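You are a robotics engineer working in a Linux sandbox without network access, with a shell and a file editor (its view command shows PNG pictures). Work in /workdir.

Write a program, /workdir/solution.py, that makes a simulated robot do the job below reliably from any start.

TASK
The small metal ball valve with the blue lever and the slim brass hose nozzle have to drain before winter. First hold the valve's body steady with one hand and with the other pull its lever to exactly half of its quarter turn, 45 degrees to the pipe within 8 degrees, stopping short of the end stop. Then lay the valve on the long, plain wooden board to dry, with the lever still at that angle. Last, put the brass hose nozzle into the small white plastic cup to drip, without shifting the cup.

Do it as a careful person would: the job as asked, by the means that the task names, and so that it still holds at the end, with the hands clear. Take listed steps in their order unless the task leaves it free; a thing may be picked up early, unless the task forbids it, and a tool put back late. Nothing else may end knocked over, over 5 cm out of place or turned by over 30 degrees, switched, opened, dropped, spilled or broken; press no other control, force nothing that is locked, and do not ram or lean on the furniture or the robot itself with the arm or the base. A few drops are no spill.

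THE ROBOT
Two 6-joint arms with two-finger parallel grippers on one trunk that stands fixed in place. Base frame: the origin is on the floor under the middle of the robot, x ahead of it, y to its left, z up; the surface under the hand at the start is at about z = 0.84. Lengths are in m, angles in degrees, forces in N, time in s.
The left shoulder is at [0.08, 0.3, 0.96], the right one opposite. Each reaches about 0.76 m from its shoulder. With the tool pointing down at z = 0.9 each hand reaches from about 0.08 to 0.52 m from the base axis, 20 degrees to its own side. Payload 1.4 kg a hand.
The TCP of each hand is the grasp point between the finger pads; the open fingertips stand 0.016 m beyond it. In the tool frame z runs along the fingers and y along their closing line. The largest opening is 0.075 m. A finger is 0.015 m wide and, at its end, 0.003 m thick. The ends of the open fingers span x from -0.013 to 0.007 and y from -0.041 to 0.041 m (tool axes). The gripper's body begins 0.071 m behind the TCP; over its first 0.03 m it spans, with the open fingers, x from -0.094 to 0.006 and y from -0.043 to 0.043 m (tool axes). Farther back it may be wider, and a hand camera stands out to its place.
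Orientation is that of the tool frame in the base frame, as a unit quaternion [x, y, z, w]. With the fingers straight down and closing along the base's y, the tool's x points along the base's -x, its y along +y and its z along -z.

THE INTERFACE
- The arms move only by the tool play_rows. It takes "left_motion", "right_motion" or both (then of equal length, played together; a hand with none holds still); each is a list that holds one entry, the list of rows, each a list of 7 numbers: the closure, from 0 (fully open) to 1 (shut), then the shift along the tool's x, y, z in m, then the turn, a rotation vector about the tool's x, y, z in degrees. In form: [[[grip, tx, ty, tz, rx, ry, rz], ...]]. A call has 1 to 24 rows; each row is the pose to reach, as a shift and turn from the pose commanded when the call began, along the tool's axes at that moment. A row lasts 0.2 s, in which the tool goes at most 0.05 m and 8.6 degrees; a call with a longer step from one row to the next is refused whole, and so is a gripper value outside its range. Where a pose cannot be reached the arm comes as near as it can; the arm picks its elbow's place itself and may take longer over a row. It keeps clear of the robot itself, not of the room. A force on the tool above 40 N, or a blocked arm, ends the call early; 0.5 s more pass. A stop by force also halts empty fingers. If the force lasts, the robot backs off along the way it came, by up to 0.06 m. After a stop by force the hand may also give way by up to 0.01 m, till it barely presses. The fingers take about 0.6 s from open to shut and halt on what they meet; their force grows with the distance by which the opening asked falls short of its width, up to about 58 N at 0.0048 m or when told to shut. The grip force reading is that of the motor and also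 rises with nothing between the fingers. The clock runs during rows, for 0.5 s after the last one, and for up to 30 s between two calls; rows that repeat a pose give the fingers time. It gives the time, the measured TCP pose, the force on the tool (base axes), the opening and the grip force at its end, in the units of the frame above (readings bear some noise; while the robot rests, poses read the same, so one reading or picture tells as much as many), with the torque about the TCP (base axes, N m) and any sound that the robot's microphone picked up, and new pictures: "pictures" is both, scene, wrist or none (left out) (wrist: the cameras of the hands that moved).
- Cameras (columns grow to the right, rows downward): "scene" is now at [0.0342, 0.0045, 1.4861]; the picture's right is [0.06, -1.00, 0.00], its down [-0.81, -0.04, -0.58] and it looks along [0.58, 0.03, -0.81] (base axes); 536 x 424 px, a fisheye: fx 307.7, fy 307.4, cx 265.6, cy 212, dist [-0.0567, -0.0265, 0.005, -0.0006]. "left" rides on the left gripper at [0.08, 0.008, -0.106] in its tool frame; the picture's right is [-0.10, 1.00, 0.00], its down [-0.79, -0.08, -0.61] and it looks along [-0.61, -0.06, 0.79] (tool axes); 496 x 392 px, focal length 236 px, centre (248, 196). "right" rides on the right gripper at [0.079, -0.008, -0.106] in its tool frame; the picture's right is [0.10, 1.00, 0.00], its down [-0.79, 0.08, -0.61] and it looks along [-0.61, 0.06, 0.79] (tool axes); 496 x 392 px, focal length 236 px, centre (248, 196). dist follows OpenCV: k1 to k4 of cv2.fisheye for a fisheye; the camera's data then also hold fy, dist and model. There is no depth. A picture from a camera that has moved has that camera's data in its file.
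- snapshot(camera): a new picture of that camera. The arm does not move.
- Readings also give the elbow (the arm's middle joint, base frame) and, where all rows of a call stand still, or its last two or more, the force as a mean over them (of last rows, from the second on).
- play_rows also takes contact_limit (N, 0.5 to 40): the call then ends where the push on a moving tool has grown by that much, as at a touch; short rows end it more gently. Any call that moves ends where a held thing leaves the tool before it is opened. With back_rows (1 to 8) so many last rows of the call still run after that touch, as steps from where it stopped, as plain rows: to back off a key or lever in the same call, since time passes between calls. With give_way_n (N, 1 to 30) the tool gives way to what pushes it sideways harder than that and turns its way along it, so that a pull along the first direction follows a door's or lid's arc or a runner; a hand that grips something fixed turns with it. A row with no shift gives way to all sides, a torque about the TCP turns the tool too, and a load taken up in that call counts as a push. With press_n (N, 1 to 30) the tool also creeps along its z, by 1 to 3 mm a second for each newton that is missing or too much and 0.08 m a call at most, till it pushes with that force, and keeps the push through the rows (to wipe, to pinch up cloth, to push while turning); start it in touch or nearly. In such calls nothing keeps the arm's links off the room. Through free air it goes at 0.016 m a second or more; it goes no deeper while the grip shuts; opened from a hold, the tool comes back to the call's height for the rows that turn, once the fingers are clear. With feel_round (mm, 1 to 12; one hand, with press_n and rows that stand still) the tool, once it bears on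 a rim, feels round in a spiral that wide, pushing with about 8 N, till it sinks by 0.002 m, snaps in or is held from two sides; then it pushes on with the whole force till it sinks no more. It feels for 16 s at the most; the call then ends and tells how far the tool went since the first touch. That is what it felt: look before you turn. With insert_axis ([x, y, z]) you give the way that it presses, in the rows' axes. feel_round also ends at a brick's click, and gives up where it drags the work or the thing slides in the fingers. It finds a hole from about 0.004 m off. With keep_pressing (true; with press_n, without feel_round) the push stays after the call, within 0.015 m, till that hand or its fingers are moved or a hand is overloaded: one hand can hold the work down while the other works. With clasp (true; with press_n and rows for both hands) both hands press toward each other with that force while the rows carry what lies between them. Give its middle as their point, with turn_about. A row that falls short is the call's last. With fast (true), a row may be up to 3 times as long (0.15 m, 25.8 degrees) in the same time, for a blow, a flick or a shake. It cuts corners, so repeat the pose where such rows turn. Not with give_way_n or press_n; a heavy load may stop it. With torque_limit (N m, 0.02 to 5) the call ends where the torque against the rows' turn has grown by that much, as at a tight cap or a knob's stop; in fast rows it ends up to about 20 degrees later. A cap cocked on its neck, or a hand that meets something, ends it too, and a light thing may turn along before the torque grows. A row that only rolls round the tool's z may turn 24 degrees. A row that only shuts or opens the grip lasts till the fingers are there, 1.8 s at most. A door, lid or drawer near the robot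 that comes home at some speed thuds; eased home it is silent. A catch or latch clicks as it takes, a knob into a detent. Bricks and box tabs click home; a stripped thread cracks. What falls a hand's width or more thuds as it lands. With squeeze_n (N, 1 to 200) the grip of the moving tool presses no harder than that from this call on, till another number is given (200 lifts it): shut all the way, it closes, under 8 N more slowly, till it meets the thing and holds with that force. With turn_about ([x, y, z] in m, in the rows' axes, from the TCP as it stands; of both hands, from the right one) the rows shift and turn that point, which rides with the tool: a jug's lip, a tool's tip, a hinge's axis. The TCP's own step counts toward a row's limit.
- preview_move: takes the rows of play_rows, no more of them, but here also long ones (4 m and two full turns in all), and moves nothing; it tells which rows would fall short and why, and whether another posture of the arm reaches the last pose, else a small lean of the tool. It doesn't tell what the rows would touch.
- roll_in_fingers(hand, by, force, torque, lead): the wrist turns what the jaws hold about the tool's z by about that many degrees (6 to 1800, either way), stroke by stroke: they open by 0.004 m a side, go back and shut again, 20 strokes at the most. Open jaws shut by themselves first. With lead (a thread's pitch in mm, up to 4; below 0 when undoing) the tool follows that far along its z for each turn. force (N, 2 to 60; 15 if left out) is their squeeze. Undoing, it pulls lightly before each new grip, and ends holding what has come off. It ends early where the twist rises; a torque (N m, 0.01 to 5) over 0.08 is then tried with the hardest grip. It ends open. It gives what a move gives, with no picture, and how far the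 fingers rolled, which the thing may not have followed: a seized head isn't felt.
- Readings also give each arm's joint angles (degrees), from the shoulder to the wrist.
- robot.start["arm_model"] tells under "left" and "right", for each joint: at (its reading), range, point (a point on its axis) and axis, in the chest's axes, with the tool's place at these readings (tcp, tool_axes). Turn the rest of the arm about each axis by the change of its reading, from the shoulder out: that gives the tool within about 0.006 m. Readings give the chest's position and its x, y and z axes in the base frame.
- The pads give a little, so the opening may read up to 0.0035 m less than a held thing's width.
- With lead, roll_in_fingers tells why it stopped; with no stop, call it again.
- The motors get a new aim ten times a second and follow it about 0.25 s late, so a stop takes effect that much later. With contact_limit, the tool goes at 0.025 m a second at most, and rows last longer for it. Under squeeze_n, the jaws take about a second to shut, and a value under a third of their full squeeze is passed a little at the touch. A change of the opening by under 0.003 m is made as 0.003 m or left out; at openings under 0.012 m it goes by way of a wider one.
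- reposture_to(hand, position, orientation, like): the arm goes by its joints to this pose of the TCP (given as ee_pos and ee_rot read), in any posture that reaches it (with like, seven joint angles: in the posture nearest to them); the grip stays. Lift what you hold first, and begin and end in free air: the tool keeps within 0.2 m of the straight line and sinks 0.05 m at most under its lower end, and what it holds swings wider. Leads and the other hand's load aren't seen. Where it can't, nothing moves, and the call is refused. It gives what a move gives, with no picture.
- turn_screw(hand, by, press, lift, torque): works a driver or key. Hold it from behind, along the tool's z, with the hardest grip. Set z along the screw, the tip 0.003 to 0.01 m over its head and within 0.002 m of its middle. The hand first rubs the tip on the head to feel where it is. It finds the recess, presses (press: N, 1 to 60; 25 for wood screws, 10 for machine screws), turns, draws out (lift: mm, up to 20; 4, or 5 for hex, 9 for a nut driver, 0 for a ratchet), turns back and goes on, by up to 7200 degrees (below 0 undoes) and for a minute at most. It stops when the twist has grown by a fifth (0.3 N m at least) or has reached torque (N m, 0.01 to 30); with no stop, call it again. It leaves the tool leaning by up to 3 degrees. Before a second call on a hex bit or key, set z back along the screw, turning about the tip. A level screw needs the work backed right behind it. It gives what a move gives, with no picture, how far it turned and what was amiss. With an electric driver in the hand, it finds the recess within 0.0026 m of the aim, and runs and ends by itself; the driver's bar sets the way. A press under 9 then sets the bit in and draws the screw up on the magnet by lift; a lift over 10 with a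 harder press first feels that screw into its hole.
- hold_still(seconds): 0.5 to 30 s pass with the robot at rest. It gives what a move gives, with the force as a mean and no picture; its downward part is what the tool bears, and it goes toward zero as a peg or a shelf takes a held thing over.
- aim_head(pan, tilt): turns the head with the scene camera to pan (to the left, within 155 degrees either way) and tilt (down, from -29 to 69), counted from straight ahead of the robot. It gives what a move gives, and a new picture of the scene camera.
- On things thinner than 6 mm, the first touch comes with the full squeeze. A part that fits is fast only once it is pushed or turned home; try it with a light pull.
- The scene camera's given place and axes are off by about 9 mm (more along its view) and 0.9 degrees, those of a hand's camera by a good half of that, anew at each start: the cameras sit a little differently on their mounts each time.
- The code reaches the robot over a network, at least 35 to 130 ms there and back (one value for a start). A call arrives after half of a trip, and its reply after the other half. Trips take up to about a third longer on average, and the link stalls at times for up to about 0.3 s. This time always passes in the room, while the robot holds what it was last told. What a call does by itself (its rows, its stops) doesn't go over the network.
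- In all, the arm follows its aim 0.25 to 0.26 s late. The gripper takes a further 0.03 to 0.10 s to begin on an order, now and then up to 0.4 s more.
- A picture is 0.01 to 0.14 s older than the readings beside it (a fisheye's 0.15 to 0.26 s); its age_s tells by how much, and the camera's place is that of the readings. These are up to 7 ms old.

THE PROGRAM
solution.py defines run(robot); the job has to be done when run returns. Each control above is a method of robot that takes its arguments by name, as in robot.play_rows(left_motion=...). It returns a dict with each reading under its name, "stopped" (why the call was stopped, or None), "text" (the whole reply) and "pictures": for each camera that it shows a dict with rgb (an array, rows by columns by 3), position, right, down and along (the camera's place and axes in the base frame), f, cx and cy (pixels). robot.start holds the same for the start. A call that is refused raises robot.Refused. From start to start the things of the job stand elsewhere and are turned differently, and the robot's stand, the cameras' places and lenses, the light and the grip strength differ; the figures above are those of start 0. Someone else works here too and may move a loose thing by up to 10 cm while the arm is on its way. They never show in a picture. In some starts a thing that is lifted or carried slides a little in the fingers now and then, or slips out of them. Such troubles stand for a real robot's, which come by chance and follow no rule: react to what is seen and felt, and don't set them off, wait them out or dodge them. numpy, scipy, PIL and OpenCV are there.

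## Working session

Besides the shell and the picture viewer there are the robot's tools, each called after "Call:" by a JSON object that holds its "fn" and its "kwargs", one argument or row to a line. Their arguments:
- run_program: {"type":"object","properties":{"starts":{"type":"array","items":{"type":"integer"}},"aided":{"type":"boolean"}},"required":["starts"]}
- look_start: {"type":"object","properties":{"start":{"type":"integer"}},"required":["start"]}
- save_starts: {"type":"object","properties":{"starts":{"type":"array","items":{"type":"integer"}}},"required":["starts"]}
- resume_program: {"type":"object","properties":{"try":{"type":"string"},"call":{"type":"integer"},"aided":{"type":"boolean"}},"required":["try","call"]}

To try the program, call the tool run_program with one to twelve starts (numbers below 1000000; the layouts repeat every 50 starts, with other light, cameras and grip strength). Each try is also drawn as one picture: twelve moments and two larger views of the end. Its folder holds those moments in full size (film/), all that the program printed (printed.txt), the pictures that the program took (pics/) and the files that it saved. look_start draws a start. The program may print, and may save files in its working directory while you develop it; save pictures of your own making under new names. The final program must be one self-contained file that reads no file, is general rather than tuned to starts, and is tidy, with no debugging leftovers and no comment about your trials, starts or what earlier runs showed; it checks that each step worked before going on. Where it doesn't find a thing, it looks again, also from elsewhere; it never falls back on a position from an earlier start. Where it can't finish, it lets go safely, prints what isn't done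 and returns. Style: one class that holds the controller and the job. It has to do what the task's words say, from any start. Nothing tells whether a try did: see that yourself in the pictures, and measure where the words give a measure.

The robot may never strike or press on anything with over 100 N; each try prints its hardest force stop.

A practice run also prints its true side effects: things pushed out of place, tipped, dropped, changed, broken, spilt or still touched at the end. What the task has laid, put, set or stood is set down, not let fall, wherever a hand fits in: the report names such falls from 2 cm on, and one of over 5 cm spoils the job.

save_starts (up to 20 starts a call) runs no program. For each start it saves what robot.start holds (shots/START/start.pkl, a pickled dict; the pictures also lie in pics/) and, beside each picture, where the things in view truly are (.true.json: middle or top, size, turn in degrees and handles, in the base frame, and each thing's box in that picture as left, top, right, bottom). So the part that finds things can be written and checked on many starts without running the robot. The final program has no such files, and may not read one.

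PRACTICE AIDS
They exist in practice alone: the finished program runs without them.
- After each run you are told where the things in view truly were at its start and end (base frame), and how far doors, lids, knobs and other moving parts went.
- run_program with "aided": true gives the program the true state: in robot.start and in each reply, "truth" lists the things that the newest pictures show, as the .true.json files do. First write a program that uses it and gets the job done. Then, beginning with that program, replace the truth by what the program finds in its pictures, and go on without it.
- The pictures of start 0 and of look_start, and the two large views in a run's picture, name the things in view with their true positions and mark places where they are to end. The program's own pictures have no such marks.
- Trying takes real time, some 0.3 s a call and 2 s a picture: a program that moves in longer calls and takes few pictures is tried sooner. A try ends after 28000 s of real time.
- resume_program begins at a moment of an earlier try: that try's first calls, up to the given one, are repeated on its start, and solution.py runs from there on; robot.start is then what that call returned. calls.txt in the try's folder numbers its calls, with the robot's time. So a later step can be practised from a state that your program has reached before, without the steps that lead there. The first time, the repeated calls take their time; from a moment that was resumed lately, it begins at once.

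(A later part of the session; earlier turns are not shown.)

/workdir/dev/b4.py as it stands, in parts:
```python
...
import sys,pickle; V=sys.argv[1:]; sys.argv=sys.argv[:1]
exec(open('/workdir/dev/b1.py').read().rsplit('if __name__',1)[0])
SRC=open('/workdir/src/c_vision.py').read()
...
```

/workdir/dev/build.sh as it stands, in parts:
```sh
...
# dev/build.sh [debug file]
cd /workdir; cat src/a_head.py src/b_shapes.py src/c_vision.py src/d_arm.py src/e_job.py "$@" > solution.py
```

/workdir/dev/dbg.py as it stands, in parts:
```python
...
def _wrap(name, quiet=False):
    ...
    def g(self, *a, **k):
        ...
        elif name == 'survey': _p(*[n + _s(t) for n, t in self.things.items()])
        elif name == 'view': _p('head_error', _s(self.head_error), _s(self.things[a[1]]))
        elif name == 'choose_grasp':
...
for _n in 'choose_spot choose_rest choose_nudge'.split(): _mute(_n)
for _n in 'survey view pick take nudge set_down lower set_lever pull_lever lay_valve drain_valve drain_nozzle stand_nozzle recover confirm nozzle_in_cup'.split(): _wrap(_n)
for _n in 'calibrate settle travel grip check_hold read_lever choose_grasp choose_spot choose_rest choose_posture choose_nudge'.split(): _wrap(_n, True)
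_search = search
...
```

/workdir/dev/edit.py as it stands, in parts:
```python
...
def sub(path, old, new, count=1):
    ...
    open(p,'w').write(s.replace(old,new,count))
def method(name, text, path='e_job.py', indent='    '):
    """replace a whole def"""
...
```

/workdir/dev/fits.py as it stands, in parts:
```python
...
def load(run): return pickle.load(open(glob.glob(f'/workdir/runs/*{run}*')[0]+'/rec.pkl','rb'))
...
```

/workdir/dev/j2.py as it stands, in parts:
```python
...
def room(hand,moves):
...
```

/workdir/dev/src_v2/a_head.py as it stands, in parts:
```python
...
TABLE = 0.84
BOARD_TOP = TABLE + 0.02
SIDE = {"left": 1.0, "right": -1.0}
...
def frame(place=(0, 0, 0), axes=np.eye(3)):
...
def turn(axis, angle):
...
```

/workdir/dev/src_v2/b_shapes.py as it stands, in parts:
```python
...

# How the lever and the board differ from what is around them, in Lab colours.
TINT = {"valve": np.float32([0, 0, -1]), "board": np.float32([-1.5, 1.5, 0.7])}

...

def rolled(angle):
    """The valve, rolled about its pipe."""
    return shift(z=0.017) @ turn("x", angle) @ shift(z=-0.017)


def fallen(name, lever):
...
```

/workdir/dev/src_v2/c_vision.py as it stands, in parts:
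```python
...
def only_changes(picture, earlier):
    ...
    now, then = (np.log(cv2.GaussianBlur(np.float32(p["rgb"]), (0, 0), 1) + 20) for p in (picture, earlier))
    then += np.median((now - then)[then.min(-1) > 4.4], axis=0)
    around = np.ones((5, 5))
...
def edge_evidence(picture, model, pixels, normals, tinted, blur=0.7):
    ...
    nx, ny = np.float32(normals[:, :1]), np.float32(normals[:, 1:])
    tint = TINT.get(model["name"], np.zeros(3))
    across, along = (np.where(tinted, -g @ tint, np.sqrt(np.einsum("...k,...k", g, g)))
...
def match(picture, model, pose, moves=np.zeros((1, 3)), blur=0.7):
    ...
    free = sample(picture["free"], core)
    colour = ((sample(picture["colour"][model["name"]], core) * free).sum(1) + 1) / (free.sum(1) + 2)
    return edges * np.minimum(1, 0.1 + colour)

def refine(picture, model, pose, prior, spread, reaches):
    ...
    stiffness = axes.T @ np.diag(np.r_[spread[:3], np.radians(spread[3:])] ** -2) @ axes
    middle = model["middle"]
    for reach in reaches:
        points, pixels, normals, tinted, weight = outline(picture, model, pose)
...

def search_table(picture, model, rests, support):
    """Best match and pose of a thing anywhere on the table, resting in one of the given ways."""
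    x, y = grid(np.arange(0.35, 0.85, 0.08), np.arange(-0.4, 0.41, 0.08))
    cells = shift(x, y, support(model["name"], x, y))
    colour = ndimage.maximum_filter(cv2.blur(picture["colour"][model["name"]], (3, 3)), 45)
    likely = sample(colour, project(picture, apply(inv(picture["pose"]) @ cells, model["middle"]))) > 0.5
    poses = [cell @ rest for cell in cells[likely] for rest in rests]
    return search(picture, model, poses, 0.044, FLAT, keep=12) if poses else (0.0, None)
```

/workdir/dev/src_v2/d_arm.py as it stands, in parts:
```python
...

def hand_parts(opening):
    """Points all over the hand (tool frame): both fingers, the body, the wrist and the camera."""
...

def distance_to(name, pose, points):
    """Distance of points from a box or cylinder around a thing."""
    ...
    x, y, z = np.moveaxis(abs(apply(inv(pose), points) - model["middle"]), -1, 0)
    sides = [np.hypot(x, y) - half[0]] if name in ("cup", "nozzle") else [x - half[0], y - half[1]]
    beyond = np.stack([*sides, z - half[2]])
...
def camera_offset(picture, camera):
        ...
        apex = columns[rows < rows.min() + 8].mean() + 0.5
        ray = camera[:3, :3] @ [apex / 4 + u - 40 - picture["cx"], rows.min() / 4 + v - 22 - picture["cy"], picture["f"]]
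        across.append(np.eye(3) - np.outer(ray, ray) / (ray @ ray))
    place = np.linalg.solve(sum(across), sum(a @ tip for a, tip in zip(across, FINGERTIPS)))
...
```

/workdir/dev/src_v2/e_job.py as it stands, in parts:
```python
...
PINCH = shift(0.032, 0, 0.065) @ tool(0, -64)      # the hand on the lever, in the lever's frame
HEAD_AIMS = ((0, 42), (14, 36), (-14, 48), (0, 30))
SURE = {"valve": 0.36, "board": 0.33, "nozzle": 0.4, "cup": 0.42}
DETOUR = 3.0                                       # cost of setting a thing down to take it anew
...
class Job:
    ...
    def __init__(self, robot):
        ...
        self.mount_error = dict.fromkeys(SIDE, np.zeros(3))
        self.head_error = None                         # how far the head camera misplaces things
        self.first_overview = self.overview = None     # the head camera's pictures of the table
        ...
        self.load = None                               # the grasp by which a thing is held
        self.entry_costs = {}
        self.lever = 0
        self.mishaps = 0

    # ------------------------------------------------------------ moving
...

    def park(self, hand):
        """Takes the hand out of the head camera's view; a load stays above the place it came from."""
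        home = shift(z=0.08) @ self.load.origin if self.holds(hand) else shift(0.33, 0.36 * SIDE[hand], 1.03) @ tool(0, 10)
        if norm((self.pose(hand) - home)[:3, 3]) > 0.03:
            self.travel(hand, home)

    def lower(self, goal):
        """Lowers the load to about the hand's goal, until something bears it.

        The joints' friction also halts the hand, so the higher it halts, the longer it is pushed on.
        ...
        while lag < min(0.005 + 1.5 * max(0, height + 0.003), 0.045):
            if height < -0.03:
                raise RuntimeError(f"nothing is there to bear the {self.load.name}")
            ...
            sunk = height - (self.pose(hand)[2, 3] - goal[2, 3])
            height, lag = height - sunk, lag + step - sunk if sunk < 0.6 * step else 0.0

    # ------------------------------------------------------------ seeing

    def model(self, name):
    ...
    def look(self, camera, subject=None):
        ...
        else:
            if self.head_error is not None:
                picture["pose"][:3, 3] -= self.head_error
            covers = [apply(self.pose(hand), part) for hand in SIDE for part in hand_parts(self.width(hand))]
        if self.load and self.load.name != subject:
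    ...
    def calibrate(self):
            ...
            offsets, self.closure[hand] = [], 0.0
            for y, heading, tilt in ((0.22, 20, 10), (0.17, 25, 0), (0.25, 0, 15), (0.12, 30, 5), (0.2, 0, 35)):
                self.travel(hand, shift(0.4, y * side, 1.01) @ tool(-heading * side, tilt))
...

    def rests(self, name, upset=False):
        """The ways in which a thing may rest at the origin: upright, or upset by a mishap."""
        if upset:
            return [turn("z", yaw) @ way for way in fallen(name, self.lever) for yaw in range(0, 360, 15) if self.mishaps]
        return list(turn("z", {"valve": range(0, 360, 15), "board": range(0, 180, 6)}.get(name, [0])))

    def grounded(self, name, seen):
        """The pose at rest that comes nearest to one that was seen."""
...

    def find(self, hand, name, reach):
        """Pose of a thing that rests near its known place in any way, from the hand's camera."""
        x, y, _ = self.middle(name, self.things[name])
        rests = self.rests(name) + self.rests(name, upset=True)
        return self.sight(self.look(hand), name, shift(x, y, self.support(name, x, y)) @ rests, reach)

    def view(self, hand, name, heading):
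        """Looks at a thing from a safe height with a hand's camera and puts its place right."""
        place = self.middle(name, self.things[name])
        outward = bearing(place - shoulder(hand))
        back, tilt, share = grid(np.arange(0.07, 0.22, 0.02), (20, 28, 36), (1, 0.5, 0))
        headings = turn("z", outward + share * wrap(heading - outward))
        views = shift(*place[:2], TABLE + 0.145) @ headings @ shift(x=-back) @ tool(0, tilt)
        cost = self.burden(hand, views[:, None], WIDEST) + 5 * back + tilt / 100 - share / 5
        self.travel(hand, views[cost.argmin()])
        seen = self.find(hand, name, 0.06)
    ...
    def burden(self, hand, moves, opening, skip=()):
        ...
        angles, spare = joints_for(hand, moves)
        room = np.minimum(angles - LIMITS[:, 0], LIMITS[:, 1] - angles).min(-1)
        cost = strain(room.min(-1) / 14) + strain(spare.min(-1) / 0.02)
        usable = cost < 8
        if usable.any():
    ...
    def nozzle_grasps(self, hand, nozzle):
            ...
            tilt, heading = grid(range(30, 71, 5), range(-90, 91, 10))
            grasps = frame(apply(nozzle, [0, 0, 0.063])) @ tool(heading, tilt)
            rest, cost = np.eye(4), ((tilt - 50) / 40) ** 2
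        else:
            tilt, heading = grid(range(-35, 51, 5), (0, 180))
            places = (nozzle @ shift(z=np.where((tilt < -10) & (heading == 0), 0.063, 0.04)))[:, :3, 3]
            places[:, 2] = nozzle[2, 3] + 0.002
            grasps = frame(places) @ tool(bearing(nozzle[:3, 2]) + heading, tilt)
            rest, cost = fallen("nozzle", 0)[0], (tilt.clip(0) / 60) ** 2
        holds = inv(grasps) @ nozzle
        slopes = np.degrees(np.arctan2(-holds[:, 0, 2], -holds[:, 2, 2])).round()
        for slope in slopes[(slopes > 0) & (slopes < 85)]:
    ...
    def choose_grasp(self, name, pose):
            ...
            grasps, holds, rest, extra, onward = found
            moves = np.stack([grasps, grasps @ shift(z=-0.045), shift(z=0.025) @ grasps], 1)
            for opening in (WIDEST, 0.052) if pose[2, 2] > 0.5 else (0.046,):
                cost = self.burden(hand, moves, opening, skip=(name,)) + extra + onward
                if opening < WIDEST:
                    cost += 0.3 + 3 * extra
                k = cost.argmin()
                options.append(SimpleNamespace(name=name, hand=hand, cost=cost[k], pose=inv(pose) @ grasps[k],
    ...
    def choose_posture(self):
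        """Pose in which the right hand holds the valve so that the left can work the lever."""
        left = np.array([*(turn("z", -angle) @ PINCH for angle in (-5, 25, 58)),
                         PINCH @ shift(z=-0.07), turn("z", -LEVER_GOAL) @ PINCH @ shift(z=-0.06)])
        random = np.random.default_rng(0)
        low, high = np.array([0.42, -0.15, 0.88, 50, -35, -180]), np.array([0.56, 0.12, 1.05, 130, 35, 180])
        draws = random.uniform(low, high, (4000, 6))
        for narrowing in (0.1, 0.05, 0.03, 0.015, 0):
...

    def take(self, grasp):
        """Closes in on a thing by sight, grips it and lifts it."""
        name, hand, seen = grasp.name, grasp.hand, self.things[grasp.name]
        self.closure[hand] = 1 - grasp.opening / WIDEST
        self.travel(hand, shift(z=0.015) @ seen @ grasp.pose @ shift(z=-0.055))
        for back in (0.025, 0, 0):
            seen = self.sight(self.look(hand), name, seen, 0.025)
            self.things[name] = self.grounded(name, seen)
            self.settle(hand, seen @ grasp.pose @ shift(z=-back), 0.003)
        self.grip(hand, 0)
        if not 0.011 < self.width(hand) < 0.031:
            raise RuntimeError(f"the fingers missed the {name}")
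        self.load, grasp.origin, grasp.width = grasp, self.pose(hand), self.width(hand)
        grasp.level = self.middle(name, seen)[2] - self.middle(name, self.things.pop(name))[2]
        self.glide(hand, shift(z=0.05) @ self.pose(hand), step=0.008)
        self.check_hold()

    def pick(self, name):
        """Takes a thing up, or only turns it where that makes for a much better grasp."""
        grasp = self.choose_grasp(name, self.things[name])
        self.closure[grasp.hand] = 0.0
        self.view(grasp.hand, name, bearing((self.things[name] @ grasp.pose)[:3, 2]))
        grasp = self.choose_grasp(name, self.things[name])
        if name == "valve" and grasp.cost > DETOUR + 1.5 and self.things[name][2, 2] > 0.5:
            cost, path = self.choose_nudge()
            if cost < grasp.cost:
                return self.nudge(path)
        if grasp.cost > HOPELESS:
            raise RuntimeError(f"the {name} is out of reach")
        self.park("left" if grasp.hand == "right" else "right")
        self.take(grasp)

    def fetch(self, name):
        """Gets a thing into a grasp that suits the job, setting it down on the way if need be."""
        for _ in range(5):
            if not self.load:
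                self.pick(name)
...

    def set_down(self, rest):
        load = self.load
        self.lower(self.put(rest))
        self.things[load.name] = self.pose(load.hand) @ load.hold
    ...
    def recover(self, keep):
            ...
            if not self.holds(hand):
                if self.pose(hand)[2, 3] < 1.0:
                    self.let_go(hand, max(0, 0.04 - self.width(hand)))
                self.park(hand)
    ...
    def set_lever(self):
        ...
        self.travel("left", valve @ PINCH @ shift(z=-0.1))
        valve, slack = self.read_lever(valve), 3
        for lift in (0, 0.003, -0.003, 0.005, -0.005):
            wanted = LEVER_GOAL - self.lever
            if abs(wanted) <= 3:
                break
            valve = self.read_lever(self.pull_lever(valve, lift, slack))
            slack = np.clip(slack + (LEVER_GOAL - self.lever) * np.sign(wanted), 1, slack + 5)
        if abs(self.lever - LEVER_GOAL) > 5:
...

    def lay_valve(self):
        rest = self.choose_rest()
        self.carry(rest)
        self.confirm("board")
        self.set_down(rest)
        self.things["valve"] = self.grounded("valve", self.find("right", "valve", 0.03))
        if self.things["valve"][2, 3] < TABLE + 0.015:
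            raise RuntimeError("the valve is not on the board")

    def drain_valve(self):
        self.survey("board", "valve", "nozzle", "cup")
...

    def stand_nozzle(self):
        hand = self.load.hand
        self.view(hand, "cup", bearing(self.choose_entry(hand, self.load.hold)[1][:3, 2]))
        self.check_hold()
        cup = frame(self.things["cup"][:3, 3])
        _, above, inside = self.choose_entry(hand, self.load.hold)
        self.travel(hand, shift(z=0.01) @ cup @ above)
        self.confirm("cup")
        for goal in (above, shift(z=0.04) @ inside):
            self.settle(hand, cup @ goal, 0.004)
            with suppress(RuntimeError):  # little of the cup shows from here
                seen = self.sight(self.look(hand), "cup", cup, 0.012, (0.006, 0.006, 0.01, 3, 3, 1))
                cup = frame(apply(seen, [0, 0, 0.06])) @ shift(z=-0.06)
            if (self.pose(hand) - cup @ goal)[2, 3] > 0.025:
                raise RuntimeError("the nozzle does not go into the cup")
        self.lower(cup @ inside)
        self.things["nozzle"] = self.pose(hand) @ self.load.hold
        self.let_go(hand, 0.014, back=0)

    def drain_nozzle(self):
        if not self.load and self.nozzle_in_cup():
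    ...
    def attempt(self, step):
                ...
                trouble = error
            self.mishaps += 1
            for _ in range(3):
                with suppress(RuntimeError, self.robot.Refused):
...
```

```bash
cd /workdir; python3 - <<'E'
import glob,re,ast,numpy as np,pickle,collections
m=collections.defaultdict(list); sc=collections.defaultdict(list)
for d in sorted(glob.glob('runs/0[12]*')):
    try: L=open(d+'/log.txt').read().split('\n'); R=pickle.load(open(d+'/rec.pkl','rb'))
    except: continue
    for l in L:
        g=re.match(r'\s*(travel|settle) .* miss (\[.*?\])',l)
        if g: m[g[1]].append(np.linalg.norm(ast.literal_eval(g[2])))
    for r in R:
        if 'where' in r and r['where']: sc[r['name'],r['where'][-1]].append(r['score'])
for k,v in m.items(): print(k,len(v),np.percentile(v,[50,90,97,100]).round())
for k,v in sorted(sc.items()): print(k,len(v),np.percentile(v,[0,10,50,90]).round(2))
E
grep -n "lower" -A14 runs/020_start0/log.txt | grep -v TRUE | head -50
```

```text
travel 324 [  6.  14.  20. 309.]
settle 255 [ 2.  4.  6. 17.]
('board', 'confirm') 30 [0.08 0.2  0.37 0.64]
('board', 'survey') 38 [0.31 0.32 0.44 0.57]
('cup', 'confirm') 10 [0.23 0.58 0.64 0.68]
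('cup', 'stand_nozzle') 8 [0.46 0.52 0.61 0.68]
('cup', 'survey') 95 [0.37 0.63 0.67 0.7 ]
('cup', 'view') 6 [0.18 0.24 0.39 0.52]
('nozzle', 'check_hold') 10 [0.69 0.7  0.74 0.78]
('nozzle', 'survey') 130 [0.12 0.17 0.24 0.61]
('nozzle', 'take') 24 [0.57 0.69 0.74 0.78]
('nozzle', 'view') 26 [0.13 0.33 0.58 0.73]
('valve', 'check_hold') 36 [0.25 0.32 0.43 0.52]
('valve', 'lay_valve') 8 [0.21 0.42 0.57 0.62]
('valve', 'pull_lever') 30 [0.37 0.46 0.53 0.6 ]
('valve', 'read_lever') 32 [0.4  0.5  0.6  0.62]
('valve', 'survey') 35 [0.11 0.16 0.48 0.51]
('valve', 'take') 52 [0.16 0.45 0.58 0.62]
('valve', 'view') 18 [0.49 0.58 0.62 0.67]
78:    > lower [419 -335 862|-100 45 -179] t=92 #44
79-      . [417.6, -335.1, 881.7]
81-      . [420.3, -335.5, 875.6]
83-      . [418.6, -335.2, 868.5]
85-      . [419.8, -335.3, 863.7]
87-      . [419.4, -335.3, 859.8]
89-      . [420.8, -333.3, 859.2]
91-      . [420.4, -334.6, 858.7]
--
199:      > lower [415 -101 881|-128 33 179] t=239 #126
200-        . [416.4, -101.6, 896.6]
202-        . [415.6, -101.8, 889.3]
204-        . [415.3, -101.0, 884.4]
206-        . [417.7, -100.1, 883.5]
208-        . [419.9, -98.6, 883.2]
210-        . [420.6, -98.2, 883.0]
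213-      grip r 0.0308
--
283:  > lower [589 29 902|179 43 -179] t=318 #182
284-    . [588.8, 29.7, 925.9]
286-    . [589.1, 29.0, 915.3]
288-    . [592.1, 27.2, 914.2]
290-    . [593.6, 26.2, 914.5]
292-    . [592.6, 27.1, 914.2]
294-    . [591.4, 27.9, 914.2]
296-    . [593.3, 27.5, 914.4]
--
354:    > lower [571 138 915|123 45 -178] t=372 #226
355-      . [570.5, 137.2, 933.7]
357-      . [572.1, 138.0, 929.0]
359-      . [571.8, 138.2, 923.0]
361-      . [570.3, 139.0, 917.3]
363-      . [571.7, 138.0, 916.4]
365-      . [572.8, 138.2, 912.3]
367-      . [574.8, 135.6, 911.4]
```

```bash
cd /workdir; cat > /tmp/ed1.py <<'E'
import sys; sys.path.insert(0,'/workdir/dev')
from edit import *
# ---- shapes / vision
sub('b_shapes.py','''# How the lever and the board differ from what is around them, in Lab colours.
TINT = {"valve": np.float32([0, 0, -1]), "board": np.float32([-1.5, 1.5, 0.7])}''',
'''# How the lever, the board and the nozzle differ from what is around them, in Lab colours.
TINT = {"valve": (0, 0, -1), "board": (-1.5, 1.5, 0.7), "nozzle": (-0.25, 0.25, 1)}
ROUND = ("cup", "nozzle")''')
sub('b_shapes.py','\n\n\n\ndef rolled','\n\n\ndef rolled')
sub('c_vision.py','tint = TINT.get(model["name"], np.zeros(3))','tint = np.float32(TINT.get(model["name"], (0, 0, 0)))')
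sub('d_arm.py','if name in ("cup", "nozzle") else','if name in ROUND else')
sub('c_vision.py','''    middle = model["middle"]
    for reach''','''    stiffness[5, 5] += 1e5 * (model["name"] in ROUND)
    middle = model["middle"]
    for reach''')
sub('c_vision.py','''    then += np.median''','''    here, there = (project(p, apply(inv(camera_pose(p)), [0.55, 0, TABLE])) for p in (picture, earlier))
    then = ndimage.shift(then, [*(here - there)[::-1], 0], order=1, mode="nearest")
    then += np.median''')
sub('c_vision.py','''    colour = ((sample(picture["colour"][model["name"]], core) * free).sum(1) + 1) / (free.sum(1) + 2)
    return edges * np.minimum(1, 0.1 + colour)''','''    colour = ((sample(picture["colour"][model["name"]], core) * free).sum(1) + 1) / (free.sum(1) + 2)
    return edges * np.minimum(1, 0.15 + colour) ** (3 if model["name"] == "board" else 1)''')
method('search_table','''
def search_table(picture, model, rests, support):
    """Best match and pose of a thing anywhere on the table, resting in one of the given ways."""
    x, y = grid(np.arange(0.35, 0.85, 0.08), np.arange(-0.4, 0.41, 0.08))
    cells = shift(x, y, support(model["name"], x, y))
    colour = ndimage.maximum_filter(cv2.blur(picture["colour"][model["name"]], (3, 3)), 45)
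    likely = sample(colour, project(picture, apply(inv(picture["pose"]) @ cells, model["middle"]))) > 0.5
    poses = [cell @ rest for cell in cells[likely] for rest in rests]
    spread = FLAT if "dist" in picture else LOOSE
    return search(picture, model, poses, 0.044, spread, keep=14) if poses else (0.0, np.eye(4))
''','c_vision.py','')
sub('d_arm.py','''        ray = camera[:3, :3] @ [apex / 4 + u - 40 - picture["cx"], rows.min() / 4 + v - 22 - picture["cy"], picture["f"]]
''','''        right, down = apex / 4 + u - 40 - picture["cx"], rows.min() / 4 + v - 22 - picture["cy"]
        ray = camera[:3, :3] @ [right, down, picture["f"]]
''')
# ---- job
J='e_job.py'
sub(J,'''HEAD_AIMS = ((0, 42), (14, 36), (-14, 48), (0, 30))
SURE = {"valve": 0.36, "board": 0.33, "nozzle": 0.4, "cup": 0.42}''','''SURE = {"valve": 0.36, "board": 0.5, "nozzle": 0.32, "cup": 0.46}''')
sub(J,'self.head_error = None                         #','self.head_error = np.zeros(3)                  #')
sub(J,'''        self.entry_costs = {}
        self.lever = 0
        self.mishaps = 0
''','''        self.failed_grasps = []
        self.entry_costs = {}
        self.lever = 0
''')
method('play','''
    def gap(self, hand, goal):
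        """How far the hand is from a pose; 3 degrees count as a centimetre."""
        miss = inv(self.pose(hand)) @ goal
        return max(norm(miss[:3, 3]), norm(rotation_vector(miss)) / 300)

    def note(self, reading):
        self.reading = reading
        if self.load and self.width(self.load.hand) < self.load.width - 0.005:
            raise RuntimeError(f"the {self.load.name} slipped")
        if reading["stopped"]:
            raise RuntimeError(f"a move was stopped: {reading['stopped']}")

    def play(self, hand, path):
        """Plays one row for each pose. Rows count from the measured pose, which makes up for the sag."""
        origin = self.pose(hand)
        for first in range(0, len(path), 24):
            steps = inv(origin) @ path[first:first + 24]
            rows = [[self.closure[hand], *step[:3, 3].tolist(), *rotation_vector(step).tolist()] for step in steps]
            self.note(self.robot.play_rows(**{hand + "_motion": [rows]}))
            origin = origin @ steps[-1]
            if "out of reach" in self.reading["text"] or self.gap(hand, origin) > 0.04:
                return

    def reposture(self, hand, goal):
        """Goes to a near pose by the joints, into the posture that the plans reckon with."""
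        azimuth, lift, elbow, nod, swing, roll = joints_for(hand, goal)[0].tolist()
        side = SIDE[hand]
        self.note(self.robot.reposture_to(hand=hand, position=goal[:3, 3].tolist(),
                                          orientation=Rotation.from_matrix(goal[:3, :3]).as_quat().tolist(),
                                          like=[-side * azimuth, lift, 0, elbow, nod, 90 + side * swing, -side * roll]))
''')
method('travel','''
    def route(self, hand, goal):
        """Poses on the way to a goal, by the joints, over the lowest arch that keeps clear of everything."""
        start, routes = self.pose(hand), []
        for rise in (0, 0.03, 0.06, 0.1, 0.14):
            top = min(start[2, 3], goal[2, 3]) + rise
            corners = [eased(hand, shift(z=top - end[2, 3]) @ end) for end in (start, goal) if top > end[2, 3] + 0.01]
            angles = joints_for(hand, np.array([start, *corners, goal]))[0]
            path = poses_for(hand, np.vstack([np.linspace(a, b, 80) for a, b in zip(angles, angles[1:])]))
            gone = norm(path[::4, :3, 3] - start[:3, 3], axis=1)
            left = norm(path[::4, :3, 3] - goal[:3, 3], axis=1)
            gaps = self.clearance(hand, path[::4], self.width(hand))
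            wanted = np.minimum(gaps[0] + gone / 2, gaps[-1] + left / 2).clip(None, 0.035)
            routes.append(((wanted - gaps).max() + rise / 20, path))
        path = min(routes, key=lambda route: route[0])[1]
        steps = inv(path[:-1]) @ path[1:]
        turns = np.degrees(Rotation.from_matrix(steps[:, :3, :3]).magnitude())
        pace = 0.022 if self.holds(hand) else 0.032
        rows = np.r_[0, np.cumsum(np.maximum(norm(steps[:, :3, 3], axis=1) / pace, turns / 5.5))]
        shares = np.linspace(0, 1, int(rows[-1] * 1.1) + 4)[1:]
        shares -= np.sin(2 * np.pi * shares) / 25
        return path[np.interp(shares * rows[-1], rows, np.arange(len(path))).round().astype(int)]

    def travel(self, hand, goal):
        """Goes to a pose; where the arm cannot follow the route, it takes a new posture and goes on."""
        for _ in range(3):
            self.play(hand, self.route(hand, goal))
            if self.gap(hand, goal) > 0.03:
                self.reposture(hand, eased(hand, shift(z=0.01) @ self.pose(hand)))
            if self.gap(hand, goal) < 0.03:
                return
        raise RuntimeError(f"the {hand} arm does not get where it should")
''')
sub('d_arm.py','''def hand_parts(''','''def eased(hand, pose):
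    """A pose near this one at which the arm is neither stretched nor at the end of a joint."""
    inward = (shoulder(hand) - apply(pose, -FLANGE)) * [1, 1, 0]
    pose = frame(inward / norm(inward) * 1.2 * max(0, 0.008 - joints_for(hand, pose)[1])) @ pose
    angles = joints_for(hand, pose[None])[0].clip(LIMITS[:, 0] + 7, LIMITS[:, 1] - 7)
    return poses_for(hand, angles)[0]


def hand_parts(''')
method('park','''
    def park(self, hand):
        """Takes the hand out of the head camera's view; a load stays above the place it came from."""
        home = shift(0.33, 0.36 * SIDE[hand], 1.03) @ tool(0, 10)
        if self.holds(hand):
            home = eased(hand, shift(z=0.08) @ self.load.origin)
        if self.gap(hand, home) > 0.03:
            self.travel(hand, home)
''')
sub(J,'''    def lower(self, goal):''','''    def lower(self, goal, leeway=0.03):''')
sub(J,'if height < -0.03:','if height < -leeway:')
sub(J,'''lag + step - sunk if sunk < 0.6 * step else 0.0
''','''lag + step - sunk if sunk < 0.6 * step else 0.0
        if height > 0.018:
            raise RuntimeError(f"the {self.load.name} does not come down")
''')
sub(J,'''            if self.head_error is not None:
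                picture["pose"][:3, 3] -= self.head_error
''','''            picture["pose"][:3, 3] -= self.head_error
''')
sub(J,'(0.22, 20, 10), (0.17, 25, 0), (0.25, 0, 15), (0.12, 30, 5), (0.2, 0, 35)','(0.22, 20, 10), (0.17, 25, 12), (0.25, 0, 15), (0.12, 30, 15), (0.2, 0, 35)')
method('rests','''
    def rests(self, name, upset=False):
        """The ways in which a thing may rest at the origin: upright, or upset."""
        if upset:
            return [turn("z", yaw) @ way for way in fallen(name, self.lever) for yaw in range(0, 360, 15)]
        return list(turn("z", {"valve": range(0, 360, 15), "board": range(0, 180, 6)}.get(name, [0])))
''')
method('survey','''
    def overviews(self):
        """Pictures of the table: from the head, from each free hand, and from the head turned elsewhere."""
        for hand in SIDE:
            self.park(hand)
        self.note(self.robot.aim_head(pan=0, tilt=42))
        self.overview = self.look("scene")
        self.first_overview = self.first_overview or self.overview
        yield "scene", self.overview
        for hand, side in SIDE.items():
            if not self.holds(hand):
                self.travel(hand, shift(0.4, 0.15 * side, 1.08) @ tool(-25 * side, 25))
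                picture = self.look(hand)
                self.park(hand)
                yield hand, picture
        for pan, tilt in ((14, 36), (-14, 46)):
            self.note(self.robot.aim_head(pan=pan, tilt=tilt))
            yield "scene", self.look("scene")

    def spot(self, picture, name):
        """Best match and pose of a thing anywhere in a picture. An upset one lies where something has changed."""
        score, pose = search_table(picture, self.model(name), self.rests(name), self.support)
        if picture is self.overview and self.rests(name, upset=True):
            altered = only_changes(picture, self.first_overview)
            rival, lying = search_table(altered, self.model(name), self.rests(name, upset=True), self.support)
            if 0.85 * rival > score:
                return rival, lying
        return score, pose

    def vote(self, name, finds):
        """The pose that the cameras back most strongly, and how strongly. The head's word counts most."""
        def backing(pose):
            near = [(camera, score) for camera, score, other in finds
                    if norm(self.middle(name, other) - self.middle(name, pose)) < 0.06]
            return sum(weight * max([score for by, score in near if by == camera], default=0)
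                       for camera, weight in (("scene", 1), ("left", 0.6), ("right", 0.6)))
        pose = max((pose for _, _, pose in finds), key=backing)
        return backing(pose), self.grounded(name, pose)

    def survey(self, *names):
        """Finds things on the table, looking again and from elsewhere until it is sure of them."""
        self.entry_costs.clear()
        finds = {name: [] for name in names if not self.load or name != self.load.name}
        belief = dict.fromkeys(finds, 0.0)
        for camera, picture in self.overviews():
            for name in [name for name in finds if belief[name] < SURE[name]]:
                finds[name].append((camera, *self.spot(picture, name)))
                belief[name], self.things[name] = self.vote(name, finds[name])
            if all(belief[name] >= SURE[name] for name in finds):
                return
        for name in finds:
            if belief[name] < 0.6 * SURE[name]:
                raise RuntimeError(f"the {name} is not in sight")
''')
method('sight','''
    def fit(self, picture, name, guesses, reach, spread=LOOSE):
        """Best match and pose of a thing near a guess, or near any of several."""
        guesses = [shift(z=z * spread[2]) @ guess for guess in np.reshape(guesses, (-1, 4, 4)) for z in (-0.8, 0, 0.8)]
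        return search(picture, self.model(name), guesses, reach, spread, keep=5 + len(guesses) // 12)

    def sight(self, picture, name, guesses, reach=0.015, spread=LOOSE, least=0.28):
        """Pose of a thing that has to show near a guess."""
        score, pose = self.fit(picture, name, guesses, reach, spread)
        if score < least:
            raise RuntimeError(f"the {name} is not where it was")
        return pose
''')
method('find','''
    def find(self, hand, name, reach):
        """Pose of a thing near its known place, from a hand's camera. It may rest otherwise than thought."""
        picture, known = self.look(hand), self.things[name]
        score, pose = self.fit(picture, name, known, reach)
        if score < 0.55:
            x, y, _ = self.middle(name, known)
            rests = shift(x, y, self.support(name, x, y)) @ (self.rests(name) + self.rests(name, upset=True))
            rival, other = self.fit(picture, name, rests, reach)
            if 0.9 * rival > score:
                score, pose = rival, other
        if score < 0.3:
            raise RuntimeError(f"the {name} is not where it was")
        return pose
''')
method('view','''
    def relocate(self, name, seen):
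        """Puts a thing's place right. A small correction goes for all that the head camera has placed."""
        pose = self.grounded(name, seen)
        change = (self.middle(name, pose) - self.middle(name, self.things[name])) * [1, 1, 0]
        if norm(self.head_error - change) < 0.035 and pose[2, :3] @ self.things[name][2, :3] > 0.9:
            self.head_error = self.head_error - change
            self.things = {other: frame(change) @ place for other, place in self.things.items()}
        self.things[name] = pose
''')
method('confirm','''
    def confirm_cup(self):
        """Makes sure with the head camera that nobody has moved the cup."""
        score, pose = self.spot(self.look("scene"), "cup")
        if score > SURE["cup"] and norm((pose - self.things["cup"])[:2, 3]) > 0.025:
            raise RuntimeError("the cup is not where it was")
''')
sub(J,'''        room = np.minimum(angles - LIMITS[:, 0], LIMITS[:, 1] - angles).min(-1)
        cost = strain(room.min(-1) / 14)''','''        room = np.minimum(angles - LIMITS[:, 0], LIMITS[:, 1] - angles)
        room[..., 3::2] *= np.cos(np.radians(angles[..., 4:5])).clip(0.4)  # a swung wrist needs more of these
        cost = strain(room.min((-2, -1)) / 13)''')
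sub(J,'''            tilt, heading = grid(range(-35, 51, 5), (0, 180))
            places = (nozzle @ shift(z=np.where((tilt < -10) & (heading == 0), 0.063, 0.04)))[:, :3, 3]
            places[:, 2] = nozzle[2, 3] + 0.002
            grasps = frame(places) @ tool(bearing(nozzle[:3, 2]) + heading, tilt)
            rest, cost = fallen("nozzle", 0)[0], (tilt.clip(0) / 60) ** 2
        holds = inv(grasps) @ nozzle
''','''            tilt, heading, slant = grid(range(-35, 51, 5), (0, 180), range(-40, 41, 10))
            places = (nozzle @ shift(z=np.where((tilt < -10) & (heading == 0), 0.06, 0.04)))[:, :3, 3]
            places[:, 2] = nozzle[2, 3] + 0.002
            squared = frame(places) @ tool(bearing(nozzle[:3, 2]) + heading, tilt)
            grasps = frame(places) @ tool(bearing(nozzle[:3, 2]) + heading + slant, tilt)
            rest, cost = fallen("nozzle", 0)[0], (tilt.clip(0) / 60) ** 2 + (slant / 30) ** 2
        holds = inv(squared) @ nozzle
''')
sub(J,'''            grasps = frame(apply(nozzle, [0, 0, 0.063])) @ tool(heading, tilt)''','''            squared = grasps = frame(apply(nozzle, [0, 0, 0.063])) @ tool(heading, tilt)''')
sub(J,'''            moves = np.stack([grasps, grasps @ shift(z=-0.045), shift(z=0.025) @ grasps], 1)
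            for opening in (WIDEST, 0.052) if pose[2, 2] > 0.5 else (0.046,):
                cost = self.burden(hand, moves, opening, skip=(name,)) + extra + onward
                if opening < WIDEST:
                    cost += 0.3 + 3 * extra
''','''            moves = np.stack([grasps, standoff(grasps, 0.055), shift(z=0.025) @ grasps], 1)
            shunned = sum(1.5 * (norm(grasps - failed, axis=(1, 2)) < 0.3)
                          for by, failed in self.failed_grasps if by == hand)
            for opening in (WIDEST, 0.052):
                cost = self.burden(hand, moves, opening, skip=(name,)) + extra + onward + shunned
                if opening < WIDEST:
                    cost += 0.3 + 3 * extra
''')
sub('d_arm.py','''def distance_to(''','''def standoff(grasp, back):
    """The hand drawn back from a grasp, and a little up."""
    return shift(z=0.3 * back) @ grasp @ shift(z=-back)


def distance_to(''')
sub(J,'for angle in (-5, 25, 58)','for angle in (-10, 25, 63)')
sub(J,'''        low, high = np.array([0.42, -0.15, 0.88, 50, -35, -180]), np.array([0.56, 0.12, 1.05, 130, 35, 180])
''','''        leftmost = min(0.12, max(self.things[name][1, 3] for name in ("board", "cup")) - 0.03)
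        low, high = np.array([[0.45, -0.15, 0.88, 50, -35, -180], [0.57, leftmost, 1.05, 130, 35, 180]])
''')
method('take','''
    def take(self, grasp):
        """Closes in on a thing by sight, grips it and lifts it."""
        name, hand, seen = grasp.name, grasp.hand, self.things[grasp.name]
        self.closure[hand] = 1 - grasp.opening / WIDEST
        self.travel(hand, standoff(seen @ grasp.pose, 0.05))
        for back, reach in ((0.025, 0.025), (0, 0.02), (0, 0.012)):
            seen = self.sight(self.look(hand), name, seen, reach)
            self.relocate(name, seen)
            self.settle(hand, seen @ grasp.pose @ shift(z=-back), 0.003)
        if self.gap(hand, seen @ grasp.pose) > 0.025 or norm((self.pose(hand) - seen @ grasp.pose)[:3, 3]) > 0.01:
            raise RuntimeError(f"the hand does not get to the {name}")
        self.grip(hand, 0)
        if not 0.011 < self.width(hand) < 0.031:
            raise RuntimeError(f"the fingers missed the {name}")
        self.load, grasp.origin, grasp.width = grasp, self.pose(hand), self.width(hand)
        grasp.level = self.middle(name, seen)[2] - self.middle(name, self.things.pop(name))[2]
        self.glide(hand, shift(z=0.05) @ self.pose(hand), step=0.008)
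        self.check_hold()
''')
method('pick','''
    def pick(self, name):
        """Takes a thing up, or only turns it where that makes for a much better grasp."""
        grasp = self.choose_grasp(name, self.things[name])
        self.closure[grasp.hand] = 0.0
        self.travel(grasp.hand, eased(grasp.hand, standoff(self.things[name] @ grasp.pose, 0.085)))
        self.relocate(name, self.find(grasp.hand, name, 0.04))
        grasp = self.choose_grasp(name, self.things[name])
        if name == "valve" and grasp.cost > DETOUR + 1.5 and self.things[name][2, 2] > 0.5:
            cost, path = self.choose_nudge()
            if cost < grasp.cost:
                return self.nudge(path)
        if grasp.cost > HOPELESS:
            raise RuntimeError(f"the {name} is out of reach")
        self.park("left" if grasp.hand == "right" else "right")
        self.failed_grasps.append((grasp.hand, self.things[name] @ grasp.pose))
        self.take(grasp)
        self.failed_grasps.clear()
''')
sub(J,'''    def set_down(self, rest):
        load = self.load
        self.lower(self.put(rest))''','''    def set_down(self, rest, leeway=0.03):
        load = self.load
        self.lower(self.put(rest), leeway)''')
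sub(J,'''                if self.pose(hand)[2, 3] < 1.0:
''','''                if self.pose(hand)[2, 3] < 1.0 or self.width(hand) < 0.03:
''')
sub(J,'''        valve, slack = self.read_lever(valve), 3
        for lift in (0, 0.003, -0.003, 0.005, -0.005):
            wanted = LEVER_GOAL - self.lever
            if abs(wanted) <= 3:
                break''','''        valve, slack = self.read_lever(valve), 3
        if self.lever <= 5:  # it rests against its stop
            self.lever = 0
        for lift in (0, 0.003, -0.003, 0.005, -0.005):
            wanted = LEVER_GOAL - self.lever
            if abs(wanted) <= 4:
                break''')
method('lay_valve','''
    def lay_valve(self):
        rest = self.choose_rest()
        self.carry(rest)
        self.set_down(rest, leeway=0.014)
        self.survey("board", "valve")
        ends = apply(self.things["valve"], block((-0.03, 0.03), (0,), (0.017,))) * [1, 1, 0] + [0, 0, TABLE]
        if any(self.support("valve", *ends[:, :2].T) < BOARD_TOP):
            raise RuntimeError("the valve is not on the board")
''')
method('stand_nozzle','''
    def stand_nozzle(self):
        hand, cup = self.load.hand, self.things["cup"]
        above = self.choose_entry(hand, self.load.hold)[1]
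        self.travel(hand, eased(hand, shift(z=0.015) @ cup @ frame(-0.04 * above[:3, 2] * [1, 1, 0]) @ above))
        self.check_hold()
        _, above, inside = self.choose_entry(hand, self.load.hold)
        for goal, reach, least in ((shift(z=0.005) @ above, 0.035, 0.35), (above, 0.015, 0.3), (shift(z=0.04) @ inside, 0.012, 0.3)):
            score, seen = self.fit(self.look(hand), "cup", cup, reach, (0.01, 0.01, 0.01, 3, 3, 1))
            if score > least:
                cup = frame(apply(seen, [0, 0, 0.06])) @ shift(z=-0.06)
            else:
                self.confirm_cup()
            self.settle(hand, cup @ goal, 0.004)
            if norm((self.pose(hand) - cup @ goal)[:3, 3]) > 0.014:
                raise RuntimeError("the nozzle does not go into the cup")
        self.lower(cup @ inside)
        self.things["nozzle"] = self.pose(hand) @ self.load.hold
        self.let_go(hand, 0.014, back=0)
''')
sub(J,'            self.mishaps += 1\n','')
E
python3 /tmp/ed1.py && sed -i "s/'survey view pick take nudge set_down lower set_lever pull_lever lay_valve drain_valve drain_nozzle stand_nozzle recover confirm nozzle_in_cup'/'survey pick take nudge set_down lower set_lever pull_lever lay_valve drain_valve drain_nozzle stand_nozzle recover confirm_cup nozzle_in_cup reposture'/; s/'calibrate settle travel grip check_hold/'calibrate relocate find settle travel grip check_hold/; s/elif name == 'view': _p/elif name == 'relocate': _p/; s/_s(self.things\[a\[1\]\]))/_s(self.things[a[0]]))/" dev/dbg.py && dev/build.sh dev/dbg.py && python3 -c "import solution" && rm -f log.txt; sed -i 's/j.reading\[o.hand+._gripper_width.\]=.025; j.load=o;/j.reading[o.hand+"_gripper_width"]=.025; j.load=o; o.level=0;/' dev/p1.py; time python3 dev/p1.py 0 1 4 13 22
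```

```text
 0 3.2 r - h81 t44 o75 cl21 >0.40,-0.30> 0.2 r D h-90 t24 o75 cl24 H[0.46,0.07,0.92][101,-15,-65] | 0.0 l D h0 t50 o75 cl23 e0.0 19s 
     lying: 3.6 l - h0 t35 o75 cl16 >0.39,0.16> 1.5 r D h110 t25 o75 cl12 e0.7 11s
 1 0.0 r D h20 t40 o75 cl24 H[0.52,0.05,0.95][80,-10,-78] | 3.8 r D h30 t70 o75 cl2 e0.3 1s 
     lying: 74.0 r - h37 t50 o75 cl3 >0.42,-0.19> 1.7 l D h-110 t30 o75 cl7 e0.2 25s
 4 0.0 r D h50 t40 o75 cl24 H[0.52,0.03,0.95][74,-14,-79] | 0.7 r D h20 t65 o75 cl13 e0.1 1s 
     lying: 66.8 r - h-12 t50 o75 cl4 >0.41,-0.19> 0.6 l D h-110 t35 o75 cl15 e0.1 31s
13 11.7 r - h48 t52 o75 cl2 >0.48,-0.18> 0.8 r D h100 t24 o75 cl24 H[0.55,0.06,0.92][89,-17,-80] | 0.4 l D h-20 t60 o75 cl15 e0.0 32s 
     lying: 48.9 l - h-39 t50 o75 cl-8 >0.44,-0.06> 3.1 r - h-40 t5 o75 cl21 >0.47,-0.12> 0.6 l D h10 t30 o75 cl19 e0.2 40s
22 15.9 r D h-33 t52 o75 cl-9 H[0.52,0.05,0.95][81,-10,-77] | 0.6 r D h0 t60 o75 cl25 e0.5 1s 
     lying: 4.0 r - h64 t45 o75 cl16 >0.49,-0.08> 1.6 l D h20 t35 o75 cl15 e1.3 26s
real	3m6.248s
user	3m3.337s
sys	0m1.906s
```

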